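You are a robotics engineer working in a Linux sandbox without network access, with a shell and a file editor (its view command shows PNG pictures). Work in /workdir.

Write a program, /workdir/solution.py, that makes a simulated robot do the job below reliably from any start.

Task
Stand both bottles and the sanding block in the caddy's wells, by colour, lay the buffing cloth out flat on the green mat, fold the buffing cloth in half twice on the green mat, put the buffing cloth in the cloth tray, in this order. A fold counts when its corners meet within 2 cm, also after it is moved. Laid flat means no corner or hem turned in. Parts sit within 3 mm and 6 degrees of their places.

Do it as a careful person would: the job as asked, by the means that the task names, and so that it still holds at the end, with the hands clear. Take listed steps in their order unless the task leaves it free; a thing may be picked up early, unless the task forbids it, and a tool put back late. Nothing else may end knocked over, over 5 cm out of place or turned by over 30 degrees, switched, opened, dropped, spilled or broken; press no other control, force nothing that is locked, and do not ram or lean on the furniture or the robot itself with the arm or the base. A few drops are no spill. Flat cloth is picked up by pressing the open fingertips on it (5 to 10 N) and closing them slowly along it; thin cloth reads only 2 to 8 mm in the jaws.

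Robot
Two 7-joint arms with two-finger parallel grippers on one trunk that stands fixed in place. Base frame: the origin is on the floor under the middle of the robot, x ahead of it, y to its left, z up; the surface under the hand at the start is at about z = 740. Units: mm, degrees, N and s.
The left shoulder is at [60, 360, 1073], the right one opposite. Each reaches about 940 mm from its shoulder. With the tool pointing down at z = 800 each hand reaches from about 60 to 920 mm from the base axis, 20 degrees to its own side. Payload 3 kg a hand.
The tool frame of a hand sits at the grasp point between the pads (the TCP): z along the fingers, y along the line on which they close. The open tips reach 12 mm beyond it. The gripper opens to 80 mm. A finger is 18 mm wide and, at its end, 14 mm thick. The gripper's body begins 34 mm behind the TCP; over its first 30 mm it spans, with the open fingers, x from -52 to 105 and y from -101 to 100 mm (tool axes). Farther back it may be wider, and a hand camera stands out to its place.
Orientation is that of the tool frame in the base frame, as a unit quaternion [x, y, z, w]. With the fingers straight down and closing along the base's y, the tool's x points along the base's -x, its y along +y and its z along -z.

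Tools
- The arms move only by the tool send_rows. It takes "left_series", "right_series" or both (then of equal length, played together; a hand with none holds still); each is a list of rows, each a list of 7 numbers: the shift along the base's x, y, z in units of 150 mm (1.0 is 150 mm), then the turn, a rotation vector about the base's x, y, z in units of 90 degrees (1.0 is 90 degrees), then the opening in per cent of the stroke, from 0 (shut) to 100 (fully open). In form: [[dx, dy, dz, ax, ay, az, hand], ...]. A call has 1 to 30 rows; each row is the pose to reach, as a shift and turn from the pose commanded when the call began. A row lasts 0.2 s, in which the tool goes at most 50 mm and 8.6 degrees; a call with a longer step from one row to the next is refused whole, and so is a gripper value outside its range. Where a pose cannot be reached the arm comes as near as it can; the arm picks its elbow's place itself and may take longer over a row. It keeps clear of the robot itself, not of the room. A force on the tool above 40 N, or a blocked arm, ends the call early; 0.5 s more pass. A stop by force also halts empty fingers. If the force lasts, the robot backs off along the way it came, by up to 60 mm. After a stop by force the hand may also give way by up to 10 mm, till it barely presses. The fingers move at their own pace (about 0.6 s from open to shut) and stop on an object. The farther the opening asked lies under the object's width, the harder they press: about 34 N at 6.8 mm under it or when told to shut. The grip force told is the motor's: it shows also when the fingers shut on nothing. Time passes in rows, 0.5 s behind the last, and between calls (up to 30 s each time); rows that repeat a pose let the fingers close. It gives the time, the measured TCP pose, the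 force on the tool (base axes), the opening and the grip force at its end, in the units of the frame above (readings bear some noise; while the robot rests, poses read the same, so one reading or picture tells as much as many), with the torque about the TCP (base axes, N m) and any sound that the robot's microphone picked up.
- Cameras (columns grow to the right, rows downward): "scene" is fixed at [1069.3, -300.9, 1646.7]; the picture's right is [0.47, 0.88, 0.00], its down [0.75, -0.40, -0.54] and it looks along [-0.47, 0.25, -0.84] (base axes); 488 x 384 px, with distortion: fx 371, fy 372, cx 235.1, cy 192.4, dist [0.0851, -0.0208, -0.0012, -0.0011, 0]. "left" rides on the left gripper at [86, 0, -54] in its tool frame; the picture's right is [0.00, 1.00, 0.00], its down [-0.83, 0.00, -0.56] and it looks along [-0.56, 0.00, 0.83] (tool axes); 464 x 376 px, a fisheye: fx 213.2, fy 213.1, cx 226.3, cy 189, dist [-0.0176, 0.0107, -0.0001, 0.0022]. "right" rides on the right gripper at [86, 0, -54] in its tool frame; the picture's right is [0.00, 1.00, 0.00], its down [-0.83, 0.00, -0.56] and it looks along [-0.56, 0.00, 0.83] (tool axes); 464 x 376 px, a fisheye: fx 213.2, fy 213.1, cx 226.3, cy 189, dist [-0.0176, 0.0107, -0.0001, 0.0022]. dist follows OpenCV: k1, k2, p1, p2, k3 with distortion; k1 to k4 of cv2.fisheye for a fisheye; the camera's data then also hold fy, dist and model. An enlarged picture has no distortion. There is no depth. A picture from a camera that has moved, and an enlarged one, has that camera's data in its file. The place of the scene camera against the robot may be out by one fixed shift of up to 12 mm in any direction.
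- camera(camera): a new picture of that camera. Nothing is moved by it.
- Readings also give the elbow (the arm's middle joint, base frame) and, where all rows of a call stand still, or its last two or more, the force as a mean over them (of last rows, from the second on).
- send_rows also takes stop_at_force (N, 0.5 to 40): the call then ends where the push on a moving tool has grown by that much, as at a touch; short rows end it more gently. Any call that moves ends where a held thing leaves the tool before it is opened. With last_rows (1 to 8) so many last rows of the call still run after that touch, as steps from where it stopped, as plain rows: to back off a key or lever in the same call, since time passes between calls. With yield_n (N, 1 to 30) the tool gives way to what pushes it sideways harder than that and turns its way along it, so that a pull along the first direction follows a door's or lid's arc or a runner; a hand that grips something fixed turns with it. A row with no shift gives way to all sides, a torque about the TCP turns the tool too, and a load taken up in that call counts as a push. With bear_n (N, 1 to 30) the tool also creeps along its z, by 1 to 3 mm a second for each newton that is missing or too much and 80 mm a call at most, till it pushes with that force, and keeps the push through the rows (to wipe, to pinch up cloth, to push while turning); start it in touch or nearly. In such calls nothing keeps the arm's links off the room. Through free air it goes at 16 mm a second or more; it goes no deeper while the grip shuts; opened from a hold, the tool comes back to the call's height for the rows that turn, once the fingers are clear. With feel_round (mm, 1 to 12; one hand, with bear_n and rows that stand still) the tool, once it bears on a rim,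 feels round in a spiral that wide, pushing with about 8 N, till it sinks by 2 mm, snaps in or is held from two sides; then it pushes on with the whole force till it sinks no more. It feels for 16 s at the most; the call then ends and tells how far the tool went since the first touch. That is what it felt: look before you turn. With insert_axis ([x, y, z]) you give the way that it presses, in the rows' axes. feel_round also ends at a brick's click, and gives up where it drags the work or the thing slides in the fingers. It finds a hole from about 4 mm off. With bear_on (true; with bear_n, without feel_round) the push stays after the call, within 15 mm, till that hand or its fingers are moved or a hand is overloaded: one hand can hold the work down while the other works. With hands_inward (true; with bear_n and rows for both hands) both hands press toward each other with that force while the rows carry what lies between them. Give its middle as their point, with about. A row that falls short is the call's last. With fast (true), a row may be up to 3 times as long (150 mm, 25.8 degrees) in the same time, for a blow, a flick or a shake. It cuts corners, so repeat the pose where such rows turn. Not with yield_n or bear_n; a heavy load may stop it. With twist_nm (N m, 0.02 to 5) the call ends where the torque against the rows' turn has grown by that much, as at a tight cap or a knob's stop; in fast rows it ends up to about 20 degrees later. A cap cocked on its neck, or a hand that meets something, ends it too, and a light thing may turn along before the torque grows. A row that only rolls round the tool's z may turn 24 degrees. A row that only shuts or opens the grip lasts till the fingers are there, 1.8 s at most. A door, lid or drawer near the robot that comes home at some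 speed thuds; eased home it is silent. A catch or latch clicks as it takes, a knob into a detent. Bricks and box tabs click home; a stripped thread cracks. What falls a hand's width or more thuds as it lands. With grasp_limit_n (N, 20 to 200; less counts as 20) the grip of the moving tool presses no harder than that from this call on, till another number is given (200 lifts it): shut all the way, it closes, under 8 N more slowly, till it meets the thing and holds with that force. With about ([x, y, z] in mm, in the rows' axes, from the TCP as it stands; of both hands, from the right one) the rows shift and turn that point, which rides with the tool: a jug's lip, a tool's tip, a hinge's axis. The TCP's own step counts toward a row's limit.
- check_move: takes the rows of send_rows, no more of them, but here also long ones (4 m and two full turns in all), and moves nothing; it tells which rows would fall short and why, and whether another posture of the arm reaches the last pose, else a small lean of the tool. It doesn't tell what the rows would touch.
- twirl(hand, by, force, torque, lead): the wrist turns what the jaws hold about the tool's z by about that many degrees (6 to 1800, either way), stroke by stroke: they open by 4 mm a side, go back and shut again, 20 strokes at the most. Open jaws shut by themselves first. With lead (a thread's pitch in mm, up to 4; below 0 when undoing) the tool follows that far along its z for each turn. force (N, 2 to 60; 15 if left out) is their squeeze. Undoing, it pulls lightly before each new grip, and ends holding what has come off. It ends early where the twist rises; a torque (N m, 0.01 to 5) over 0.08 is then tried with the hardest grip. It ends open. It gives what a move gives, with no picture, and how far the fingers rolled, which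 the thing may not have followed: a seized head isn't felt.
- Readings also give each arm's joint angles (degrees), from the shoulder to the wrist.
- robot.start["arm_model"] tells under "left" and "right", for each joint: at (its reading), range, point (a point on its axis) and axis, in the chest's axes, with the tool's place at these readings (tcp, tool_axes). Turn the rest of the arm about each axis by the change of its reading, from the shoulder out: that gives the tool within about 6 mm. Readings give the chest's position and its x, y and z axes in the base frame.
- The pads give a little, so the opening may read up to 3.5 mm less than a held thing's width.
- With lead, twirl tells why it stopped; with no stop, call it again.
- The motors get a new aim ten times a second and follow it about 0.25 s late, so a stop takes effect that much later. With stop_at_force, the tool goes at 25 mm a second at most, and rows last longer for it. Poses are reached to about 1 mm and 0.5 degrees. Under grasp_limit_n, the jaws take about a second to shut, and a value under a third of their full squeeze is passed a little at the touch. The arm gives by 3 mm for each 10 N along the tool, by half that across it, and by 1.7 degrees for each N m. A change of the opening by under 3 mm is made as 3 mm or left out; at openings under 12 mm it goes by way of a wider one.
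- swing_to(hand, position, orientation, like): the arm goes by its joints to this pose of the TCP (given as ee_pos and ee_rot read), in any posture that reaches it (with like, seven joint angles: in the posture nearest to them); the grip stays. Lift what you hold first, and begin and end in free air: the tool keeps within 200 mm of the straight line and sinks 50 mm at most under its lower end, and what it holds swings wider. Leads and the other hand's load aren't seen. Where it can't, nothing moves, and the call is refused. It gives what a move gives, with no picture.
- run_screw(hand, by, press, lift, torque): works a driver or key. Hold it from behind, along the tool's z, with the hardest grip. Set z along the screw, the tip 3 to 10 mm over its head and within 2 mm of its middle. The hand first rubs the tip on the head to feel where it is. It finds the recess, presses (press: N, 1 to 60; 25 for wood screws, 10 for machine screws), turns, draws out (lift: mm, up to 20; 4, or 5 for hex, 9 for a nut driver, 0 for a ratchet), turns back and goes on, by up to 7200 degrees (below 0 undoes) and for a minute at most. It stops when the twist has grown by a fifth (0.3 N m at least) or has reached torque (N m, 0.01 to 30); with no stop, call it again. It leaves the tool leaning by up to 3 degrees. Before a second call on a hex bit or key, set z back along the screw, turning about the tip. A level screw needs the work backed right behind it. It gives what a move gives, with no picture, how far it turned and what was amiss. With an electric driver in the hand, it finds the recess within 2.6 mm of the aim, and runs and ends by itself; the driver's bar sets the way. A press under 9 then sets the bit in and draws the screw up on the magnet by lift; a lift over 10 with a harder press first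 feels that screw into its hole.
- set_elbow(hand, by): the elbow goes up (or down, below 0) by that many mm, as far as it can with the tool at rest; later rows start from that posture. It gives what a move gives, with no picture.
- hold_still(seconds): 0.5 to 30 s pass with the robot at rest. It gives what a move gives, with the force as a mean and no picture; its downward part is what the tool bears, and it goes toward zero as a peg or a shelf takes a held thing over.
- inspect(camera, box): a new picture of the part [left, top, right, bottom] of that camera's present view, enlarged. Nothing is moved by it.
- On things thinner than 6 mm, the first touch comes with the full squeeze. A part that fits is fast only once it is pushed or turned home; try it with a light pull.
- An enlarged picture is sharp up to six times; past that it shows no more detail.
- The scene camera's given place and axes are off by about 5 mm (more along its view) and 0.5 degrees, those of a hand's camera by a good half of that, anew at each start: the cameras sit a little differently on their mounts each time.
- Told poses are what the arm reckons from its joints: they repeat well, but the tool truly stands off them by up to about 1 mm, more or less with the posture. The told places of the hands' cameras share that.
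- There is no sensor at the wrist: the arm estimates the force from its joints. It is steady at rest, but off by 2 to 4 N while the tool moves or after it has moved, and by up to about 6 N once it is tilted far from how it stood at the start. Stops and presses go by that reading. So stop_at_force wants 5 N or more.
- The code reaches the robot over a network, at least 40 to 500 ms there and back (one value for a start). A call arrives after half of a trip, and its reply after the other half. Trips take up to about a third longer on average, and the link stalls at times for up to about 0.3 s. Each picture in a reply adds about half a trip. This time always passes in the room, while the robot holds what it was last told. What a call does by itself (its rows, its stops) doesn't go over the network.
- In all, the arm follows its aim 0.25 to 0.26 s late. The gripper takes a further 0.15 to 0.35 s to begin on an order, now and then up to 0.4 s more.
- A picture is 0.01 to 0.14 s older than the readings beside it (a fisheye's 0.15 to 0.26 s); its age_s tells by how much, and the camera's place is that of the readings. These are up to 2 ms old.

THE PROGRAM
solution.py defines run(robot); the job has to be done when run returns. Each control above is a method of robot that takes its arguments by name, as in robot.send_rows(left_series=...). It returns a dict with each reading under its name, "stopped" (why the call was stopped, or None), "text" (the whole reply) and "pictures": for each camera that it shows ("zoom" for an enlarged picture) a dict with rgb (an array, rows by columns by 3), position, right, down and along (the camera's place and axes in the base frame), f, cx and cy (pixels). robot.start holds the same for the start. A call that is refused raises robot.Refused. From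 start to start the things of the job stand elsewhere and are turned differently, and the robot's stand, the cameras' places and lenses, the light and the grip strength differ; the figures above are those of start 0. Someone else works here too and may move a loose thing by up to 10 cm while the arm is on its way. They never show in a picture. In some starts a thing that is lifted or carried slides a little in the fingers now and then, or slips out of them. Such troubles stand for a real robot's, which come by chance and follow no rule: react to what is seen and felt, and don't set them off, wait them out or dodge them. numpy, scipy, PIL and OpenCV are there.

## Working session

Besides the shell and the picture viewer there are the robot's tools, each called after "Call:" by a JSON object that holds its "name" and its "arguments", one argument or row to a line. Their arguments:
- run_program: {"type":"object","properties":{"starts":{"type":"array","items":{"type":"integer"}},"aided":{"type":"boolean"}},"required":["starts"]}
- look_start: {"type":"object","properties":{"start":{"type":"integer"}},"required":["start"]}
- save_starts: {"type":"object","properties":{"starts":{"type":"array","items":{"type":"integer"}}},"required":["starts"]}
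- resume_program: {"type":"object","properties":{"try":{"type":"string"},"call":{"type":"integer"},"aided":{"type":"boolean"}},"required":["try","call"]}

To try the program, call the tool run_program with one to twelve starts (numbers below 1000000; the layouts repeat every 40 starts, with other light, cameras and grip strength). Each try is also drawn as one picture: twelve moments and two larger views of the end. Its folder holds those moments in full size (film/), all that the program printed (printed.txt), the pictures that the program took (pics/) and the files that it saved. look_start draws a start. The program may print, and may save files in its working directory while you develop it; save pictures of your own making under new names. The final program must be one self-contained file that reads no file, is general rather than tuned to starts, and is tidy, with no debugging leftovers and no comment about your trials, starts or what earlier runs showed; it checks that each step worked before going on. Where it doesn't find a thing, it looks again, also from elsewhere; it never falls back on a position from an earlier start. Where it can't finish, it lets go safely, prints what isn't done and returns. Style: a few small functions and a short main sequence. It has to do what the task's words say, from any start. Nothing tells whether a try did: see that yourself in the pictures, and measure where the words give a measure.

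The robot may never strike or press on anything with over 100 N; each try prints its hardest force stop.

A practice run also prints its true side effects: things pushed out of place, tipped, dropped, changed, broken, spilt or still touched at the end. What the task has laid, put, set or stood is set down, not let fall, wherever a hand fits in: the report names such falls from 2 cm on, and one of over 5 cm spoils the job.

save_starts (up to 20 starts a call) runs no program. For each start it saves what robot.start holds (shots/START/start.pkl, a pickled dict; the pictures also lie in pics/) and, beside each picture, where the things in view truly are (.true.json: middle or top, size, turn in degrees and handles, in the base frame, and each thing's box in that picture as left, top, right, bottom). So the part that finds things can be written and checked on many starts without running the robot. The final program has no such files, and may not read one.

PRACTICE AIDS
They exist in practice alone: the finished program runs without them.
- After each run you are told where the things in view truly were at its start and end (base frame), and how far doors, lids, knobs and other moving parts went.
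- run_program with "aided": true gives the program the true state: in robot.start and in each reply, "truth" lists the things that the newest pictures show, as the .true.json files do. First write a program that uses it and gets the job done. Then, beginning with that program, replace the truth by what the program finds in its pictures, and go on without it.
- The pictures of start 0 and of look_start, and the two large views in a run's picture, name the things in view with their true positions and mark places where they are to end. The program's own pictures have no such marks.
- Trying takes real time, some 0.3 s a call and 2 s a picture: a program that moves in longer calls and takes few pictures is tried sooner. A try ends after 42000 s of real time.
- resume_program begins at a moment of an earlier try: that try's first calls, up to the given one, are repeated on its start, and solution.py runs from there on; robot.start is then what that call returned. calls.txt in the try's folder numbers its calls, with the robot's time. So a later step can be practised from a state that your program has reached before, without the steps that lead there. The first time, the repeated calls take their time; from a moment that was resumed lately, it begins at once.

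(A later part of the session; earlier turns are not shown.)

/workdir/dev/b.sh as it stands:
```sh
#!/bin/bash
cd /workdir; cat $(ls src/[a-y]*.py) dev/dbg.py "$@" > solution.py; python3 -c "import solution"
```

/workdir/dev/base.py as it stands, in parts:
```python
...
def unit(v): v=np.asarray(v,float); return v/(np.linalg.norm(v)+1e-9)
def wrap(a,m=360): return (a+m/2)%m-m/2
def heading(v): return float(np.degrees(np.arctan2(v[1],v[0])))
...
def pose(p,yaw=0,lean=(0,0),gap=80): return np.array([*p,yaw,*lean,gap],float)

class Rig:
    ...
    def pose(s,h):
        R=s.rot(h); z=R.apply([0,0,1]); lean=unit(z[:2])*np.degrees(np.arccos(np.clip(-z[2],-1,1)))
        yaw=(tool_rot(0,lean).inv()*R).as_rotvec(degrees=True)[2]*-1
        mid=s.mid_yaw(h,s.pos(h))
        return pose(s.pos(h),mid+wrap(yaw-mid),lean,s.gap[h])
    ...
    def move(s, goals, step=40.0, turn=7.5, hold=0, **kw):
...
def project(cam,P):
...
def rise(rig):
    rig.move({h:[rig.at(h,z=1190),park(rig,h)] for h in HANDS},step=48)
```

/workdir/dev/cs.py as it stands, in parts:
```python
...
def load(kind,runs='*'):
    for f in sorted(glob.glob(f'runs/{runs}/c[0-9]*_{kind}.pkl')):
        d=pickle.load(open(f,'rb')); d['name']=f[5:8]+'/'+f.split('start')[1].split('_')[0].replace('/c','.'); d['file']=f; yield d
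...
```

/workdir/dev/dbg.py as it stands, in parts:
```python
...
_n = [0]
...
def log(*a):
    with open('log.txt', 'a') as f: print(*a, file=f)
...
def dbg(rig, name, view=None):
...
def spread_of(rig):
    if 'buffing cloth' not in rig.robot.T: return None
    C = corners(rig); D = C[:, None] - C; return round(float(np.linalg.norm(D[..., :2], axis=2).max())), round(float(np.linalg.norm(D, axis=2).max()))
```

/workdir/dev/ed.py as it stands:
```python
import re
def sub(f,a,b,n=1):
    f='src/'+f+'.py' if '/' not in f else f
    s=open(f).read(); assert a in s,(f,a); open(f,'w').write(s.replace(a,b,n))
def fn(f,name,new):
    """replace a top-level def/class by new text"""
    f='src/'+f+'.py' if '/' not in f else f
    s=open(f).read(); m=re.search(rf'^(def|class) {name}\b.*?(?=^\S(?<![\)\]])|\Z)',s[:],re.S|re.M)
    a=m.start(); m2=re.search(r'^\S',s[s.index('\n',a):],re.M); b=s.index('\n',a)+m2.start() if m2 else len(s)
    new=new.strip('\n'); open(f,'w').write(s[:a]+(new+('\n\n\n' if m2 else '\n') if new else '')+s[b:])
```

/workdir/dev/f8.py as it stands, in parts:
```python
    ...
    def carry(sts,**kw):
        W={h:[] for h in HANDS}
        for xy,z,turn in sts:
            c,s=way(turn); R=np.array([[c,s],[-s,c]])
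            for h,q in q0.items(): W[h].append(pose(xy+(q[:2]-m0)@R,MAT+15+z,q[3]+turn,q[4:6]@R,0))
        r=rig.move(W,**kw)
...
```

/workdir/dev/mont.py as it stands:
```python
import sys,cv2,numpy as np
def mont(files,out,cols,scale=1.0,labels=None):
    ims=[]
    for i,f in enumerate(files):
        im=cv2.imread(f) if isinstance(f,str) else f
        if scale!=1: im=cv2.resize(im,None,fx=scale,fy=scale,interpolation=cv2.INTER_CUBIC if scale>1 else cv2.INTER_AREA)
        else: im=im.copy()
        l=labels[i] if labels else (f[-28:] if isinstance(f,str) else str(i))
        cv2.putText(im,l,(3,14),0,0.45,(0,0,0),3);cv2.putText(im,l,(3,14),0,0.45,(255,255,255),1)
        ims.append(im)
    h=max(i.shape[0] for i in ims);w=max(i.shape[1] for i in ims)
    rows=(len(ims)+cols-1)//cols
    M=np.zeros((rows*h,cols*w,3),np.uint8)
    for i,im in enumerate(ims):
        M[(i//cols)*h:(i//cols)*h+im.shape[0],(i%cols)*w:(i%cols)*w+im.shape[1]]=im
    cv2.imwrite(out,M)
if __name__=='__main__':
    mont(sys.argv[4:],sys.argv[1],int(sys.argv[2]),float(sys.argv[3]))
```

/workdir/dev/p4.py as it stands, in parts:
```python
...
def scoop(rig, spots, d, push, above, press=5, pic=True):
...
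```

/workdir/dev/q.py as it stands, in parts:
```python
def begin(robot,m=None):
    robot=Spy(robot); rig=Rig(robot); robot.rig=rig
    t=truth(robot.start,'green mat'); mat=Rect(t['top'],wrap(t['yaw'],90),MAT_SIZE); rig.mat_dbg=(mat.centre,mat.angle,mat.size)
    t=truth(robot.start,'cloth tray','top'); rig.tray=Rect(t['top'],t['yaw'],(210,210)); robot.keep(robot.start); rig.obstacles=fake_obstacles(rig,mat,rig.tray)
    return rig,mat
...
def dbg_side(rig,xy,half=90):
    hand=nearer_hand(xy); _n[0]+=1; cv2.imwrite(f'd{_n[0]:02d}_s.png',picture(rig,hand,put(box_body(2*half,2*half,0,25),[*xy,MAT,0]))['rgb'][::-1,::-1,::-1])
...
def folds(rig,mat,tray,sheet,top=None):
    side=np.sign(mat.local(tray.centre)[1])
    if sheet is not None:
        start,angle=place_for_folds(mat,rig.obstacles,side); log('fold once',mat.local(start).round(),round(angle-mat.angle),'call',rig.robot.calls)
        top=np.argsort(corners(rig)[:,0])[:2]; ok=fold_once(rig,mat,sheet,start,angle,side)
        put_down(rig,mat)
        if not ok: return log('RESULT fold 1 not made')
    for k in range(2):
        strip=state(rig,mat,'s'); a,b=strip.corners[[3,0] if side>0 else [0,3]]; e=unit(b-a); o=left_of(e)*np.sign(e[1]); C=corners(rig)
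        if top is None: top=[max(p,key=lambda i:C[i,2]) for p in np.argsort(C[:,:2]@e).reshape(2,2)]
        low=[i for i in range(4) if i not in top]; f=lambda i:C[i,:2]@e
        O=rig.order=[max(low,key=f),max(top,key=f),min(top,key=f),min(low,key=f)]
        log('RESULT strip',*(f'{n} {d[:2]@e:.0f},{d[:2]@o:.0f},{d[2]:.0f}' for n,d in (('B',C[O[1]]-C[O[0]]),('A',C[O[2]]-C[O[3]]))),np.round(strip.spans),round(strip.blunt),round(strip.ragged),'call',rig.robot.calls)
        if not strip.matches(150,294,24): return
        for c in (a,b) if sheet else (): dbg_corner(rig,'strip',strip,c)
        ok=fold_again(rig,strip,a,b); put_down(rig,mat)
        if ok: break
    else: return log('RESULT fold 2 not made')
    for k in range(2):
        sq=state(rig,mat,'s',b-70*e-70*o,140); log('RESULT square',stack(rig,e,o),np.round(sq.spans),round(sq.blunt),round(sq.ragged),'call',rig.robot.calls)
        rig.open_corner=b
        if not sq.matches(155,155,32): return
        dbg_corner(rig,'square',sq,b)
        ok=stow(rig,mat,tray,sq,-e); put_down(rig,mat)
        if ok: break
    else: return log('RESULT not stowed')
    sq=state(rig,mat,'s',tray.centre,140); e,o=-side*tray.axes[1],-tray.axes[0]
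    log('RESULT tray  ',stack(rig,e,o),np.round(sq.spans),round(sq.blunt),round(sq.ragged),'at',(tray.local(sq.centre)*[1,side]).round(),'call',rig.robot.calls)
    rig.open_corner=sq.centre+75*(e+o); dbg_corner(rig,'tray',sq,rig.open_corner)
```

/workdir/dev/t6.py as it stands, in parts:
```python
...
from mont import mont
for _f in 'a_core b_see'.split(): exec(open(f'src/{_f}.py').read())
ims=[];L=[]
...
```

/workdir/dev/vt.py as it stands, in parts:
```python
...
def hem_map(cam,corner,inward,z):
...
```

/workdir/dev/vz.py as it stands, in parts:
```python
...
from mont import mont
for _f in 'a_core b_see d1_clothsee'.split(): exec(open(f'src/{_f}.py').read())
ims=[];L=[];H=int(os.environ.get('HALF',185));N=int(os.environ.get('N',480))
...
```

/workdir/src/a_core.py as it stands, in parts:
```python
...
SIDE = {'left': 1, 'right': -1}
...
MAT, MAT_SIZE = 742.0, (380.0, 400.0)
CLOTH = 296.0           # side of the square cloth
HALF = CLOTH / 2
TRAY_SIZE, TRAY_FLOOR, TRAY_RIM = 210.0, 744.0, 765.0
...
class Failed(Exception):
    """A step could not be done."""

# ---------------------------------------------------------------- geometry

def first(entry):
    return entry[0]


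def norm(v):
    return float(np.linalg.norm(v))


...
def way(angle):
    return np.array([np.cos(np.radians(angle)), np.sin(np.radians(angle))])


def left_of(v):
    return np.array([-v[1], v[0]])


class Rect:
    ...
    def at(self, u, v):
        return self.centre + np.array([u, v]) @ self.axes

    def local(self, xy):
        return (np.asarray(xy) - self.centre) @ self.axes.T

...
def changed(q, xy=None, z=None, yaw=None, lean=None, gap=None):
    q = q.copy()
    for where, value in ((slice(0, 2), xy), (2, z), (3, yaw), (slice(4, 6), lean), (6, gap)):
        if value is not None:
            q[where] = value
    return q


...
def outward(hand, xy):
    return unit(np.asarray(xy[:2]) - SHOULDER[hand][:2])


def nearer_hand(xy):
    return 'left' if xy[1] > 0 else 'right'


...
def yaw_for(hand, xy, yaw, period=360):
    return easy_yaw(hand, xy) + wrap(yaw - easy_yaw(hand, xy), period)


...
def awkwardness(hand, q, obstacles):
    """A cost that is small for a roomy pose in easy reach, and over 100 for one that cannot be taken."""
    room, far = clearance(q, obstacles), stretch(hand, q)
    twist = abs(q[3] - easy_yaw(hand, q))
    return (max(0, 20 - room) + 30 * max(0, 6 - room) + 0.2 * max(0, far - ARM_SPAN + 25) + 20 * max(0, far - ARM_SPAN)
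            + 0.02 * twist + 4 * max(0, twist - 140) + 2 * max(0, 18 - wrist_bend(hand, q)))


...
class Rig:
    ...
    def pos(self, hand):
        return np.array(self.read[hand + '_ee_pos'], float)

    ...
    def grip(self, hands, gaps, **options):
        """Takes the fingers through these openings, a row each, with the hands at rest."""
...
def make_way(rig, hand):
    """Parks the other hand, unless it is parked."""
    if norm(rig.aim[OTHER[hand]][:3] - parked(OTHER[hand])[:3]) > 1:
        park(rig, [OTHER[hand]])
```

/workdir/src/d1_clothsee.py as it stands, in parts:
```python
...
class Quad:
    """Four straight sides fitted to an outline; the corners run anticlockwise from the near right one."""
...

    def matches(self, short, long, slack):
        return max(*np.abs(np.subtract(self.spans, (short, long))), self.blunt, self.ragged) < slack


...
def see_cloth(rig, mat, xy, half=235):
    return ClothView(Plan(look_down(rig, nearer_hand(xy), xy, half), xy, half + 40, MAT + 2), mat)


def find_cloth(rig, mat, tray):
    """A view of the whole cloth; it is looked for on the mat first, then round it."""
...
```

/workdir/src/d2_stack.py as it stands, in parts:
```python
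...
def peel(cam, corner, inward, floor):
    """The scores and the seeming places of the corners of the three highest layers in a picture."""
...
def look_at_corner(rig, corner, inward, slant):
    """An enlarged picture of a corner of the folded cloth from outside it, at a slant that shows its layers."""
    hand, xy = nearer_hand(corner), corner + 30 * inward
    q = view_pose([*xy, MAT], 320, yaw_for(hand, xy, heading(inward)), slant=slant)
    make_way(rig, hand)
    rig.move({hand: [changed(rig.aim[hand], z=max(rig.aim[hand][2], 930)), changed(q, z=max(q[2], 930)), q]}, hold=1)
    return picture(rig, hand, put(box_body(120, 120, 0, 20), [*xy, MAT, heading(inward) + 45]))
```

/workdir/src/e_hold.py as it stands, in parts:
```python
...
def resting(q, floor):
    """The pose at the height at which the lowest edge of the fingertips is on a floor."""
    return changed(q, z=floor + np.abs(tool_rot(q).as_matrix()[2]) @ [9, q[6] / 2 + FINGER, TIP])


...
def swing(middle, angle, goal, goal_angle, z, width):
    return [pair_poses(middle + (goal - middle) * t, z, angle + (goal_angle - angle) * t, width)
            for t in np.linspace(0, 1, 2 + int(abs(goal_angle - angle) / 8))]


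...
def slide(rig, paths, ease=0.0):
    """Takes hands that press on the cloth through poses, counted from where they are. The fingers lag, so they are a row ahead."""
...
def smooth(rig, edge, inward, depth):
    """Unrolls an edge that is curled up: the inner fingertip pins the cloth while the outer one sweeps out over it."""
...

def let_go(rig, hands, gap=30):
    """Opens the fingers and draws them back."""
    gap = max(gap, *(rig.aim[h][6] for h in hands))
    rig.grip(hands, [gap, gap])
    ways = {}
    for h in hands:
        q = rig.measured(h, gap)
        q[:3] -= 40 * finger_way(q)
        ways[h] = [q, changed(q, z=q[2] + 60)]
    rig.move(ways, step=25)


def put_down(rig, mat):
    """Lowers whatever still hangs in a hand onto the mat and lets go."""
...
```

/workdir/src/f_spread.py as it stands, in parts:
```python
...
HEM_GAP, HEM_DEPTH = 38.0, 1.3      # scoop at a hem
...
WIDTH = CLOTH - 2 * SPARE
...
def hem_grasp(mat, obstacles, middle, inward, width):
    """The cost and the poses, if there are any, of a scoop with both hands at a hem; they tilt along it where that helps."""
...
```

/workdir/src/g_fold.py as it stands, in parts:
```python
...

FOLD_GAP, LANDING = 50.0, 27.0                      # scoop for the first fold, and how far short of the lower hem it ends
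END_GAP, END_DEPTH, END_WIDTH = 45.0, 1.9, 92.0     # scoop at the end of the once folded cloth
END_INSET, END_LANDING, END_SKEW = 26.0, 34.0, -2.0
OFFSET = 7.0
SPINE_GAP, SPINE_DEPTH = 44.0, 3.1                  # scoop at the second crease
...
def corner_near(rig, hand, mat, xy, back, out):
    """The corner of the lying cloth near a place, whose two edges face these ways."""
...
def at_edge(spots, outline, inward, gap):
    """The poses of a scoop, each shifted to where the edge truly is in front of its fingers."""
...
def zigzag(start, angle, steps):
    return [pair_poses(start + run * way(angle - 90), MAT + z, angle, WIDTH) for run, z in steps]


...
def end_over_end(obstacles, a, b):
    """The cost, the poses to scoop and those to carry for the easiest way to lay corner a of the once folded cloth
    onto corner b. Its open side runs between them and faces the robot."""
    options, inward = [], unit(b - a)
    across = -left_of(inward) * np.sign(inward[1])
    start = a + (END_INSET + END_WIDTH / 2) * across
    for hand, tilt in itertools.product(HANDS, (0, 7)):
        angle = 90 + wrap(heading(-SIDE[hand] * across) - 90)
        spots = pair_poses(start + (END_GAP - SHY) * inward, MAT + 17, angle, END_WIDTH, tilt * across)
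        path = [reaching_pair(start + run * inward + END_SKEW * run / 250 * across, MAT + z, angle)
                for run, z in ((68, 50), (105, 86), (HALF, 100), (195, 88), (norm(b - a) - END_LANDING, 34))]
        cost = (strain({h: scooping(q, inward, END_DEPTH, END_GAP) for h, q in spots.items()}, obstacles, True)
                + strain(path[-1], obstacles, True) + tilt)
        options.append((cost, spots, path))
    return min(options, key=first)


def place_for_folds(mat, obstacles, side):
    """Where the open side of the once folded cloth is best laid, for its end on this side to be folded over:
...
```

View /workdir/dev/m1.png

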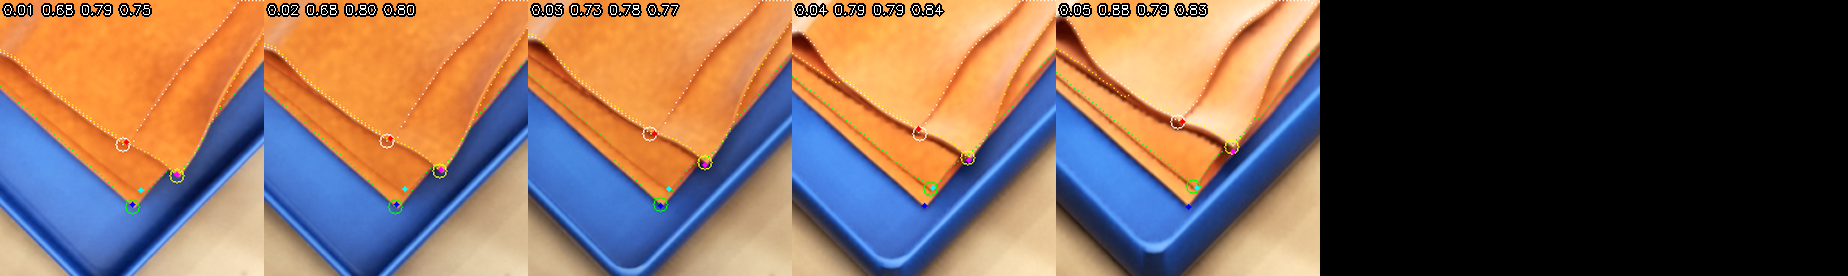

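```bash
cd /workdir && cp -r src src_bak116 && cat >> src/d2_stack.py <<'EOF'


class Stack:
    """The corners of the two highest layers at a corner of the folded cloth, and the outermost tip below them.
    Two pictures tell how high each one is."""

    def __init__(self, rig, corner, inward, floor):
        cams = [look_at_corner(rig, corner, inward, slant) for slant in (30, 48)]
        found = []
        for layer in zip(*(peel(cam, corner, inward, floor) for cam in cams)):
            scores, tips = map(np.array, zip(*layer))
            rays = np.array([(cam['position'] - tip) / (cam['position'][2] - floor) for cam, tip in zip(cams, tips)])
            parallax = rays[1] - rays[0]
            height = np.clip(((tips[0] - tips[1]) @ parallax + 0.3) / (parallax @ parallax + 0.05), 1, 30)
            tips += height * rays
            found.append((scores[1] - 0.04 * max(0, norm(tips[0] - tips[1]) - 3), tips.mean(0)))
        (self.sure, self.top), self.below = found[0], [tip for score, tip in found[1:] if score > 0.72]
        dbg_stack(rig, cams, corner, inward, floor, found)
EOF
python3 - <<'EOF'
import sys; sys.path.insert(0,'dev')
from ed import *
sub('e_hold','def let_go','''def nudge(rig, xy, shift, floor):
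    """Slides the top layer of the cloth under the shut fingertips."""
    options = [(awkwardness(h, q, rig.obstacles) + abs(tilt) + 9 * (h != nearer_hand(xy)), h, q)
               for h in HANDS for turn in range(0, 360, 45) for tilt in (0, 15, 30)
               for q in [resting(pose(xy, 0, yaw_for(h, xy, heading(shift) + turn), tilt * outward(h, xy), 0), floor)]]
    _, hand, q = min(options, key=lambda o: o[0] + 0.02 * abs(o[2][3] - rig.aim[o[1]][3]))
    make_way(rig, hand)
    if not (rig.move({hand: [changed(rig.aim[hand], z=max(rig.aim[hand][2], 900)), changed(q, z=900)]})
            or rig.move({hand: [changed(q, z=q[2] + 30), changed(q, z=q[2] + 11)]}, step=30, exact=True)):
        rig.move({hand: [q]}, step=1.4, exact=True, stop_at_force=5)
        rig.grip([hand], [0] * 3, bear_n=3)
        log('  nudge', shift.round(), round(rig.pos(hand)[2] - q[2], 1), rig.read[hand + '_ft_force'])
        slide(rig, {hand: [changed(q, xy=xy + t * shift) for t in np.linspace(0, 1, 4 + int(norm(shift) / 4))]})
    rig.rise(hand, floor + 80)
    rig.aim[hand][6] = 80


def let_go''')
sub('g_fold','''FOLD_GAP, LANDING = 50.0, 27.0 ''','''FOLD_GAP, LANDING = 50.0, 33.0 ''')
sub('g_fold','END_INSET, END_LANDING, END_SKEW = 26.0, 34.0, -2.0\nOFFSET = 7.0','END_INSET, END_LANDING = 26.0, 35.0')
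sub('g_fold',' + END_SKEW * run / 250 * across','')
fn('g_fold','fold_once','''
def lay_half_over(rig, mat, sheet, start, angle):
    """Lifts the flat cloth by its near hem, lays half of it away from the robot and the other half back on top,
    onto the lower corners as they are seen. Returns those corners."""
    (_, spots), middle = min(((hem_grasp(mat, rig.obstacles, m, unit(sheet.centre - m), WIDTH), m) for m in sheet.middles
                              if m[0] < sheet.centre[0] - 60), key=lambda o: o[0][0])
    inward = unit(sheet.centre - middle)
    facing = heading(inward) + 90
    lift = zigzag(middle, facing, [(60, 150)]) + swing(middle + 90 * inward, facing, start - 66 * way(angle - 90), angle, MAT + 315, WIDTH)
    require(spots and scoop(rig, at_edge(spots, sheet.outline, inward, FOLD_GAP), inward, HEM_DEPTH, FOLD_GAP) and carry(rig, lift, hold=5)
            and carry(rig, zigzag(start, angle, ((-66, 270), (210, 130), (170, 108), (120, 78))), step=22, hold=1), 'the first fold was not made')
    for steps in ([(LANDING + 35, 62)], [(LANDING + 16, 36), (LANDING, 22)]):
        left, right = (corner_near(rig, h, mat, start + SIDE[h] * HALF * way(angle), way(angle + 90), SIDE[h] * way(angle))
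                       for h in HANDS)
        log('  corners', left.round(), right.round(), ((left + right) / 2 - start).round())
        start, angle = (left + right) / 2, heading(left - right)
        require(carry(rig, zigzag(start, angle, steps), step=15, hold=1), 'the first fold was not made')
    let_go(rig, HANDS)
    for end in (1, -1):
        smooth(rig, start + end * (HALF - 34) * way(angle), way(angle - 90), END_DEPTH)
    return left, right
''')
fn('g_fold','fold_again','''
def lay_end_over(rig, strip, a, b):
    """Lays the end of the once folded cloth with corner a onto the one with corner b. The opening hands go on
    forward, so that the gripped edge does not fall back."""
    cost, spots, path = end_over_end(rig.obstacles, a, b)
    log('fold again', round(cost), [round(p['left'][2] - MAT) for p in path])
    inward = unit(b - a)
    if not (scoop(rig, at_edge(spots, strip.outline, inward, END_GAP), inward, END_DEPTH, END_GAP)
            and carry(rig, path, step=18, hold=1, exact=True)):
        return False
    rig.grip(HANDS, [16])
    rig.move({h: [changed(q, xy=q[:2] + run * inward, z=q[2] + up, gap=gap) for run, up, gap in ((22, 0, 60), (50, 4, 60), (65, 25, 60), (65, 70, 60))]
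              for h, q in path[-1].items()}, step=10)
    dbg_side(rig, b - 60 * inward - 66 * left_of(inward) * np.sign(inward[1]))
    for inset in (END_INSET + END_WIDTH - 10, END_INSET):
        smooth(rig, b - inset * left_of(inward) * np.sign(inward[1]), -inward, SPINE_DEPTH)
    return True
''')
fn('g_fold','stow','''
def draw_into_tray(rig, hand, tray, square, lead):
    """Takes the folded cloth by its second crease, which faces this way, and draws it over the rim into the tray.
    The grip is well away from the open side, where it would pull the layers apart."""
    middle = max(square.middles, key=lambda m: m @ lead)
    lead, into = unit(middle - square.centre), SIDE[hand] * tray.axes[1]
    middle = middle - SIDE[hand] * 28 * left_of(lead)
    spots = at_edge({hand: pose(middle, MAT + 17, yaw_for(hand, middle, heading(lead) + 90, 180), gap=0)}, square.outline, -lead, SPINE_GAP)
    q = spots[hand]
    path = [changed(q, z=830)] + [changed(q, xy=tray.at(u, SIDE[hand] * v), z=z, yaw=q[3] + wrap(heading(into) - heading(lead)))
                                  for u, v, z in ((-12, -110, 830), (18, 0, 830), (27, 33, 800), (33, 54, TRAY_FLOOR + 20))]
    if not (scoop(rig, spots, -lead, SPINE_DEPTH, SPINE_GAP) and carry(rig, [{hand: p} for p in path], step=15, hold=1)):
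        return False
    let_go(rig, [hand])
    return True


def folded_shape(rig, mat, xy, long):
    """The sides of the folded cloth round a place, which must be half as wide as the cloth and this long."""
    view = see_cloth(rig, mat, xy, long / 2 + 62)
    dbg(rig, 's', view)
    quad = Quad(view.outline)
    log('RESULT shape', np.round(quad.spans), round(quad.blunt), round(quad.ragged), 'call', rig.robot.calls)
    require(quad.matches(HALF + 5, long, 32), 'the cloth is not folded in half')
    return quad


def match_corners(rig, quad, corner, floor, hidden=()):
    """Slides the top layer's corner onto those below it, some of which may be known but hidden.
    Returns all of these corners, the top one first."""
    inward = quad.inward(corner)
    for attempt in range(5):
        stack = Stack(rig, corner, inward, floor)
        below = np.array([*stack.below, *([*xy, floor + 2] for xy in hidden)] or [stack.top])
        shift = ((below.min(0) + below.max(0)) / 2 - stack.top)[:2]
        if attempt == 4 or norm(shift) < 4.5 + attempt:
            require(stack.sure > 0.7, 'a corner of the cloth is turned in')
            return np.vstack([stack.top, below])
        nudge(rig, stack.top[:2] + 30 * inward, shift * min(1, 30 / norm(shift)), floor)


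def require_meeting(corners, limit):
    apart = np.linalg.norm(corners[:, None] - corners, axis=2).max()
    log('RESULT apart', round(apart, 1))
    require(apart < limit, f'the corners of the folded cloth are {apart:.0f} mm apart')


def fold_once(rig, mat, sheet, side):
    """Folds the flat cloth in half. Returns the corners that meet at each end, those on this side first."""
    lower = lay_half_over(rig, mat, sheet, *place_for_folds(mat, rig.obstacles, side))
    strip = folded_shape(rig, mat, mat.at(-70, 0), CLOTH)
    ends = [match_corners(rig, strip, corner, MAT, [corner]) for corner in lower[::side]]
    for corners in ends:
        require_meeting(corners, 18)
    return ends


def fold_again(rig, mat, ends):
    """Folds the cloth in half once more, its first end onto the other. Returns the way that the new crease faces."""
    a, b = (corners[:, :2].mean(0) for corners in ends)
    for _ in range(3):
        strip = folded_shape(rig, mat, mat.at(-70, 0), CLOTH)
        if lay_end_over(rig, strip, a, b):
            square = folded_shape(rig, mat, strip.centre + (b - a) / 4, HALF + 5)
            require_meeting(match_corners(rig, square, b, MAT, ends[1][:, :2]), 18)
            return square, unit(a - b)
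        put_down(rig, mat)
    raise Failed('the second fold was not made')


def stow(rig, mat, tray, square, lead):
    """Puts the folded cloth in the tray, and sets its corners right again."""
    hand = 'left' if mat.local(tray.centre)[1] > 0 else 'right'
    for _ in range(3):
        if draw_into_tray(rig, hand, tray, folded_shape(rig, mat, square.centre, HALF + 5), lead):
            square = folded_shape(rig, mat, tray.centre, HALF + 5)
            log('RESULT in tray', (tray.local(square.centre) * [1, SIDE[hand]]).round(), round(tray.inset(square.outline).min()), round(SIDE[hand] * wrap(heading(square.middles[0] - square.middles[2]) - tray.angle, 90)))
            require(tray.inset(square.outline).min() > -6, 'the cloth does not lie in the tray')
            corner = min(square.corners, key=lambda c: tray.local(c) @ [1, SIDE[hand]])
            return require_meeting(match_corners(rig, square, corner, TRAY_FLOOR), 17)
        put_down(rig, mat)
    raise Failed('the cloth was not put in the tray')
''')
sub('a_core','''# ---------------------------------------------------------------- geometry
''','''def require(condition, problem):
    if not condition:
        raise Failed(problem)


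# ---------------------------------------------------------------- geometry
''')
sub('d1_clothsee','''    def matches(self''','''    def inward(self, xy):
        """The way into the cloth from the corner that is nearest to a point."""
        corners = np.roll(self.corners, -np.linalg.norm(self.corners - xy, axis=1).argmin(), axis=0)
        return unit(unit(corners[1] - corners[0]) + unit(corners[3] - corners[0]))

    def matches(self''')
EOF
cat >> dev/q.py <<'EOF'
def dbg_stack(rig,cams,corner,inward,floor,found):
    _n[0]+=1; C=corners(rig); side=rig.side; e,o=(way(heading(-inward)+s*side*45) for s in (1,-1))
    near=np.linalg.norm(C[:,:2]-corner,axis=1)<130; kind='tray' if floor>MAT else 'square' if near.sum()>2 else 'strip'
    if kind=='strip':
        e,o=(e,o) if o[0]<e[0] else (-o,e); top=list(rig.top); low=[i for i in range(4) if i not in top]; f=lambda i:C[i,:2]@e
        rig.order=[max(low,key=f),max(top,key=f),min(top,key=f),min(low,key=f)]
    O=rig.order; ids=O if kind!='strip' else O[:2] if near[O[0]] else O[:1:-1]; base=C[ids[0]]
    F=lambda c:f'{(c-base)[:2]@e:.0f},{(c-base)[:2]@o:.0f},{c[2]-base[2]:.0f}'
    pickle.dump(dict(cams=cams,cam=cams[1],c=corner,inward=inward,C=C,order=O,ids=ids,floor=floor,e=e,o=o),open(f'c{_n[0]:03d}_{kind}.pkl','wb'))
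    log('RESULT',kind+('' if kind!='strip' else 'B' if ids[0]==O[0] else 'A'),' '.join(F(C[i]) for i in ids[1:]),'=%d/%d'%spread_of(rig) if kind!='strip' else '','| given',F(np.r_[corner,base[2]])[:-2],'seen',' '.join(f'{F(t)}({100*s:.0f})' for s,t in found[::-1]),'@',rig.robot.calls)
def cycle(rig,mat,tray,sheet):
    side=rig.side=int(np.sign(mat.local(tray.centre)[1])); rig.top=np.argsort(corners(rig)[:,0])[:2]
    ends=fold_once(rig,mat,sheet,side); rig.open_corner=ends[1][0,:2]
    square,lead=fold_again(rig,mat,ends); rig.open_corner=tray.at(-70,-70*side)
    stow(rig,mat,tray,square,lead); log('RESULT DONE',spread_of(rig))
EOF
python3 - <<'EOF'
import sys; sys.path.insert(0,'/workdir/dev')
from ed import *
fn('dev/q.py','folds',''); fn('dev/q.py','dbg_corner','')
EOF
cat > dev/k7.py <<'EOF'
def require_meeting(corners,limit): log('RESULT apart',np.linalg.norm(corners[:,None]-corners,axis=2).max().round(1))
def run(robot):
    rig,mat=begin(robot); cycle(rig,mat,rig.tray,Quad(find_cloth(rig,mat,rig.tray).outline))
EOF
dev/b.sh dev/q.py dev/k7.py
```

```text
(no output)
```

Call:
{"name": "resume_program", "arguments": {
  "try": "080_start0",
  "call": 70,
  "aided": true
}}

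```text
start 0: the program crashed; ended at 304 s after 65 calls; force stops 1, the hardest at 45 N; side effects: none; picture: runs/117_start0/film.png
truly, at the start (base frame, mm): polish bottle middle [852.0, -316.0, 790.0], turned -155.0 degrees; sealant bottle middle [525.0, -319.0, 786.0], turned 58.0 degrees; sanding block middle [676.0, -437.0, 763.0], turned -91.0 degrees; buffing cloth middle [568.0, 45.0, 763.0], its own corners [[608.0, -19.0, 743.0], [663.0, 52.0, 767.0], [519.0, 28.0, 743.0], [504.0, -41.0, 753.0]], 22% lying open; green mat top [609.0, -15.0, 742.0], turned 90.0 degrees; cloth tray top [691.0, 353.0, 744.0], turned 73.0 degrees; polishing caddy middle [680.0, -285.0, 754.0], turned -180.0 degrees; red plug middle [583.0, -530.0, 746.0], turned 90.0 degrees; right lamp cluster middle [485.0, -601.0, 804.0], turned 90.0 degrees; red plug middle [583.0, -580.0, 746.0], turned 90.0 degrees; red test lead middle [702.0, -555.0, 742.0]; cloth tray middle [691.0, 353.0, 752.0], turned 73.0 degrees; blue plug middle [583.0, -630.0, 746.0], turned 90.0 degrees; blue plug middle [583.0, -680.0, 746.0], turned 90.0 degrees
truly, at the end (base frame, mm): polish bottle middle [852.0, -316.0, 790.0], turned -155.0 degrees; sealant bottle middle [525.0, -319.0, 786.0], turned 58.0 degrees; sanding block middle [676.0, -437.0, 763.0], turned -91.0 degrees; buffing cloth middle [503.0, 12.0, 745.0], its own corners [[436.0, -136.0, 743.0], [430.0, -121.0, 743.0], [432.0, 151.0, 748.0], [438.0, 158.0, 744.0]], 49% lying open; green mat top [609.0, -15.0, 742.0], turned 90.0 degrees; cloth tray top [691.0, 353.0, 744.0], turned 73.0 degrees; cloth tray middle [691.0, 353.0, 752.0], turned 73.0 degrees; right lamp cluster middle [485.0, -601.0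, 804.0], turned 90.0 degrees
Traceback (most recent call last):
  File "solution.py", line 1861, in run
    rig,mat=begin(robot); cycle(rig,mat,rig.tray,Quad(find_cloth(rig,mat,rig.tray).outline))
                          ~~~~~^^^^^^^^^^^^^^^^^^^^^^^^^^^^^^^^^^^^^^^^^^^^^^^^^^^^^^^^^^^^^
  File "solution.py", line 1856, in cycle
    ends=fold_once(rig,mat,sheet,side); rig.open_corner=ends[1][0,:2]
  File "solution.py", line 1725, in fold_once
    ends = [match_corners(rig, strip, corner, MAT, [corner]) for corner in lower[::side]]
            ~~~~~~~~~~~~~^^^^^^^^^^^^^^^^^^^^^^^^^^^^^^^^^^^
  File "solution.py", line 1710, in match_corners
    require(stack.sure > 0.7, 'a corner of the cloth is turned in')
    ~~~~~~~^^^^^^^^^^^^^^^^^^^^^^^^^^^^^^^^^^^^^^^^^^^^^^^^^^^^^^^^
  File "solution.py", line 33, in require
    raise Failed(problem)
<run_path>.Failed: a corner of the cloth is turned in
```

```bash
cd /workdir && grep 'RESULT\|nudge\|STOP\|ROOM' runs/117*/log.txt | sed 's/RESULT //' | cut -c1-200; cat runs/117*/printed.txt | tail -5
```

```text
  STOP call 20 stopped in row 6 (left hand): the force on the tool passed its limit at 45 N (the readings are from after the stop); the commanded pose is now the measured one
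shape [150. 301.] 6 5 call 48
stripA 13,5,-2  | given -1,-0 seen 0,0,1(44) -0,-0,1(68) 5,-4,4(66) @ 53
  STOP call 57 stopped in row 8 (right hand): the force on the tool changed by as much as was asked; the commanded pose now lies on the row's line, as far along as the tool got
  nudge [-4.  6.] 2.9 [0.3, -1.3, 3.1]
stripA 7,6,4  | given -1,-0 seen 1,-0,1(46) -0,-1,1(57) -1,0,12(51) @ 65
    require(stack.sure > 0.7, 'a corner of the cloth is turned in')
    ~~~~~~~^^^^^^^^^^^^^^^^^^^^^^^^^^^^^^^^^^^^^^^^^^^^^^^^^^^^^^^^
  File "solution.py", line 33, in require
    raise Failed(problem)
<run_path>.Failed: a corner of the cloth is turned in
```

```bash
cd /workdir && cat > dev/vs.py <<'EOF'
"""montage of stack pictures: vs.py glob [from to]"""
import sys,pickle,glob,os;sys.path.insert(0,'dev')
from mont import mont
for _f in 'a_core b_see d1_clothsee d2_stack'.split(): exec(open(f'src/{_f}.py').read())
log=lambda *a:0
def panel(d,cam,show_e=False):
    fl=d.get('floor',744); xy,e=hem_map(cam,d['c'],d['inward'],fl)
    uv=project(cam,np.c_[xy.reshape(-1,2),np.full(e.size,fl)]).astype(np.float32).reshape(xy.shape); im=cv2.remap(cam['rgb'][:,:,::-1].copy(),uv,None,1)
    if show_e: im=(im*(1-0.8*e[...,None])).astype(np.uint8)
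    K=lambda p:tuple(int(v) for v in np.unravel_index(np.linalg.norm(xy-p[:2],axis=2).argmin(),e.shape)[::-1])
    for (s,t),col in zip(peel(cam,d['c'],d['inward'],fl),((255,255,255),(0,255,255),(0,255,0))):
        if s>0.65 or col[0]: cv2.circle(im,K(t),6,col,1)
    C=d['C'][d['order']]; P=cam['position']+(C-cam['position'])*((fl-cam['position'][2])/(C[:,2]-cam['position'][2]))[:,None]
    for i,p in enumerate(P): cv2.circle(im,K(p),2,[(255,0,0),(255,255,0),(255,0,255),(0,0,255)][i],-1)
    return im[40:215]
def name(f): return f.split('start')[1].split('_')[0].replace('/c','.')+f[-9:-7].strip('_')
if __name__=='__main__':
    F=sorted(f for g in sys.argv[1].split(',') for f in glob.glob('runs/'+g+'.pkl')); F=F[int(sys.argv[2]):int(sys.argv[3])] if len(sys.argv)>2 else F
    V=[int(c) for c in os.environ.get('V','1')]; ims=[];L=[]
    for f in F:
        d=pickle.load(open(f,'rb'))
        for v in V: ims.append(panel(d,d['cams'][v%2] if 'cams' in d else d['cam'],v>1)); L.append(name(f))
    mont(ims,'dev/m1.png',int(os.environ.get('COLS',8)),float(os.environ.get('Z',1)),L)
EOF
V=0123 COLS=4 Z=1.6 python3 dev/vs.py '117*/c*'; grep -B6 -A3 'STOP call 20' runs/117*/log.txt | cut -c1-150
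```

```text
  pressed [(0.1, 7.1, 0.12), (0.4, 6.7, -0.25)]
  level left 0.44
  level left 0.21
  level right 0.66
  level right 0.08
  depth [1.1 1.1] 50.0
  STOP call 20 stopped in row 6 (left hand): the force on the tool passed its limit at 45 N (the readings are from after the stop); the commanded pose
  shut [2.3, 2.5] call 22
  corners [437. 157.] [ 424. -136.] [-11.  -5.]
  corners [438. 159.] [ 431. -135.] [4. 2.]
```

View /workdir/dev/m1.png

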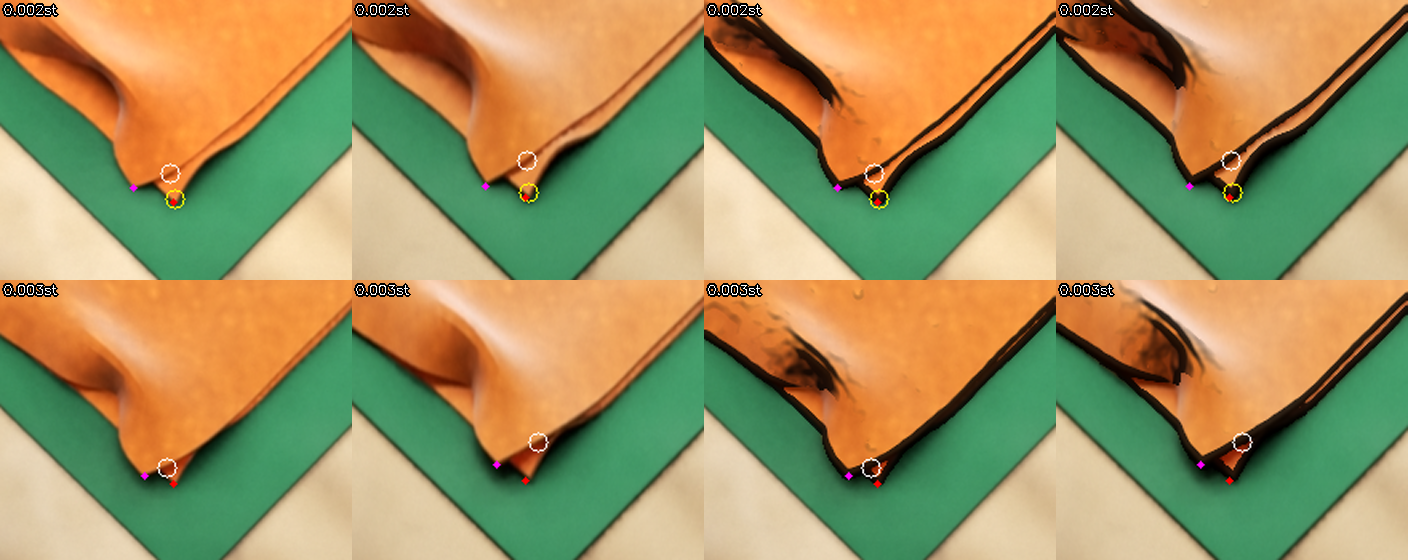

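```bash
cd /workdir && cat > dev/vo.py <<'EOF'
import sys; sys.path.insert(0,'dev')
from vs import *
from multiprocessing import Pool
def prep(f):
    d=pickle.load(open(f,'rb')); out=[]
    for cam in d.get('cams',[d['cam']]):
        fl=d.get('floor',744); kind=f.split('_')[-1][:-4]
        across, along = np.meshgrid(np.arange(-55, 55, 0.5), np.arange(85, -30, -0.5))
        places = d['c'] + across[..., None] * left_of(d['inward']) + along[..., None] * d['inward']
        uv = project(cam, np.c_[places.reshape(-1, 2), np.full(along.size, fl)]).astype(np.float32).reshape(places.shape)
        rgb=cv2.remap(cam['rgb'].astype(np.float32), uv, None, cv2.INTER_LINEAR, borderMode=cv2.BORDER_REPLICATE)
        C=d['C'][d['order']]; P=(cam['position']+(C-cam['position'])*((fl-cam['position'][2])/(C[:,2]-cam['position'][2]))[:,None])[:,:2]
        if kind=='strip': P=P[[0,1]] if norm(P[0]-d['c'])<100 else P[[3,2]]
        P=(P-d['c'])@np.array([left_of(d['inward']),d['inward']]).T
        out.append((name(f),kind,rgb,P[::-1]))
    return out
def follow(gain,keep,cost):
    steps=np.arange(-2,len(cost)-2); n=len(gain); idx=np.arange(n)+8-steps[:,None]; f=np.zeros(n+16); S=[];T=[]; c=(1-keep)*np.array(cost)[:,None]
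    for col in gain.T:
        o=f[idx]-c; k=o.argmax(0); f[8:-8]=(1-keep)*col+keep*o.max(0); S.append(f[8:-8].copy()); T.append(steps[k])
    return np.array(S).T,np.array(T).T
def detect(rgb,p):
    red,green,blue=cv2.split(rgb); L=np.log((1-p['g'])*red+p['g']*green+p['c'])
    L=L-p['hp']*cv2.GaussianBlur(L,(0,0),p['hs'])
    down,aside=(ndimage.gaussian_filter(L,p['s'],o) for o in ((1,0),(0,1)))
    cloth = ndimage.maximum_filter1d((red > 1.22 * green) & (red > 1.5 * blue), 7, axis=0)
    hems=np.clip((np.hypot(1.4*down,aside)-p['lo'])/p['w'],0,1)*(cloth&(down<p['sg']*np.abs(aside)))
    rows,covered=np.arange(len(hems))[:,None],0; out=[]
    cost=[p['a']*abs(d-1)**p['pw'] if d<1 else p['b']*(d-1)**p['pw'] for d in range(-2,7)]
    for _ in range(2):
        passed=np.zeros_like(hems); passed[5:]=np.cumsum(np.clip(2*hems-p['th'],0,1),0)[:-5]
        gain=np.maximum(hems*(p['fl']+(1-p['fl'])*np.exp(-passed/p['ps'])),covered)
        left,right=follow(gain,p['keep'],cost),[m[:,::-1] for m in follow(gain[:,::-1],p['keep'],cost)]
        score=np.sqrt(left[0].clip(0)*right[0].clip(0)); cell=np.unravel_index((score+p['out']*rows).argmax(),score.shape); path=np.full(gain.shape[1],cell[0])
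        for (_,taken),onward,end in ((left,-1,0),(right,1,len(path)-1)):
            for k in range(cell[1],end,onward): path[k+onward]=min(max(path[k]-taken[path[k],k],0),len(gain)-1)
        j=ndimage.gaussian_filter1d(path*1.0,2).argmax()
        out.append((score[cell],np.array([j/2-55,85-path[j]/2])))
        hems=hems*np.maximum.accumulate((rows>path+12)|((rows>=path)&(hems<0.3)),axis=0); covered=p['cov']*(np.abs(rows-path)<=2)
    return out
P0=dict(g=0.4,c=12,hp=0.0,hs=4,s=1.2,lo=0.012,w=0.04,sg=0.3,a=0.28,b=0.07,pw=2,th=0.6,fl=0.0,ps=3,keep=0.97,out=0,cov=0.5)
def one(a):
    (nm,kind,rgb,P),p=DATA[a[0]],a[1]; o=detect(rgb,p); d=P[1]-P[0]; vis=abs(d[0])-d[1]>6
    return norm(o[0][1]-P[0]-[0,1.5]),norm(o[1][1]-P[1]-[0,1.5]) if vis else np.nan,o[0][0],o[1][0]
def ev(p,pool):
    R=np.array(pool.map(one,[(i,p) for i in range(len(DATA))])); return np.minimum(R[:,0],15).mean()+0.5*np.nanmean(np.minimum(R[:,1],15)),R
if __name__=='__main__':
    DATA=[x for g in sys.argv[1].split(',') for f in sorted(glob.glob('runs/'+g+'/c[0-9]*.pkl')) for x in prep(f)]; pool=Pool(2); p=dict(P0); p.update(eval(sys.argv[2]))
    best,R=ev(p,pool); print(len(DATA),round(best,2),(R[:,0]>6).sum(),(R[:,1]>6).sum())
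    for k,vals in eval(sys.argv[3]):
        for v in vals:
            q=dict(p,**{k:v}); s,r=ev(q,pool)
            if s<best-0.02: best,p,R=s,q,r; print(k,v,round(s,2),(R[:,0]>6).sum(),(R[:,1]>6).sum(),end='; ',flush=True)
    print('\n',p); print([(DATA[i][0],round(R[i,0]),round(100*R[i,2])) for i in np.flatnonzero(R[:,0]>6)]); print('scores',np.percentile(R[:,2],[2,10,50]).round(2),'2nd vis',np.percentile(R[R[:,1]<6,3],[2,10,50]).round(2),'hidden',np.percentile(R[np.isnan(R[:,1]),3],[50,90,98]).round(2))
EOF
time python3 dev/vo.py '111*,116*,117*' '{}' "[('fl',(0.3,0.5,0.7)),('hp',(0.5,0.8)),('out',(0.0005,0.0015)),('pw',(1,1.5)),('a',(0.1,0.18,0.4)),('b',(0.02,0.15)),('w',(0.025,0.06)),('lo',(0.006,0.02)),('keep',(0.95,0.98)),('g',(0.7,1.0)),('s',(0.8,1.6)),('ps',(1.5,6)),('th',(1.0,1.4)),('sg',(0,0.7)),('cov',(0.35,0.65)),('c',(4,30)),('fl',(0.3,0.5,0.7)),('out',(0.0005,0.0015))]"
```

```text
113 9.47 52 29
fl 0.3 9.09 47 27; fl 0.7 9.03 47 28; hp 0.5 8.63 44 25; b 0.02 8.41 41 26; s 0.8 8.22 38 26; ps 1.5 7.94 40 21; 
 {'g': 0.4, 'c': 12, 'hp': 0.5, 'hs': 4, 's': 0.8, 'lo': 0.012, 'w': 0.04, 'sg': 0.3, 'a': 0.28, 'b': 0.02, 'pw': 2, 'th': 0.6, 'fl': 0.7, 'ps': 1.5, 'keep': 0.97, 'out': 0, 'cov': 0.5}
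[('1.10st', 9, 89), ('1.34st', 14, 85), ('10.28qu', 11, 80), ('10.30t', 14, 77), ('10.60st', 14, 87), ('10.61st', 15, 84), ('10.64qu', 7, 88), ('12.57t', 9, 87), ('14.09st', 16, 82), ('14.10st', 16, 76), ('14.25st', 8, 86), ('14.43st', 7, 85), ('16.08st', 10, 91), ('16.11st', 10, 91), ('16.19st', 14, 94), ('16.25t', 12, 79), ('16.46st', 16, 81), ('17.09st', 11, 74), ('17.27st', 15, 84), ('2.14qu', 10, 89), ('2.16t', 10, 86), ('2.31st', 20, 80), ('3.11st', 20, 81), ('3.17t', 7, 85), ('3.28st', 20, 82), ('3.29st', 11, 85), ('3.32qu', 9, 82), ('3.34t', 14, 72), ('3.53t', 11, 88), ('4.07st', 14, 93), ('4.08st', 11, 81), ('4.28st', 22, 82), ('4.29st', 19, 82), ('4.50qu', 11, 93), ('4.52t', 12, 87), ('8.11qu', 94, 69), ('8.13t', 97, 69), ('8.44st', 15, 80), ('8.48qu', 14, 78), ('8.50t', 7, 74)]
scores [0.72 0.78 0.87] 2nd vis [0.56 0.65 0.81] hidden [0.61 0.83 0.83]
real	0m40.861s
user	1m15.391s
sys	0m0.197s
```

```bash
cd /workdir && COLS=9 Z=0.95 python3 dev/vs.py '111*/c*strip' 0 54
```

```text
(no output)
```

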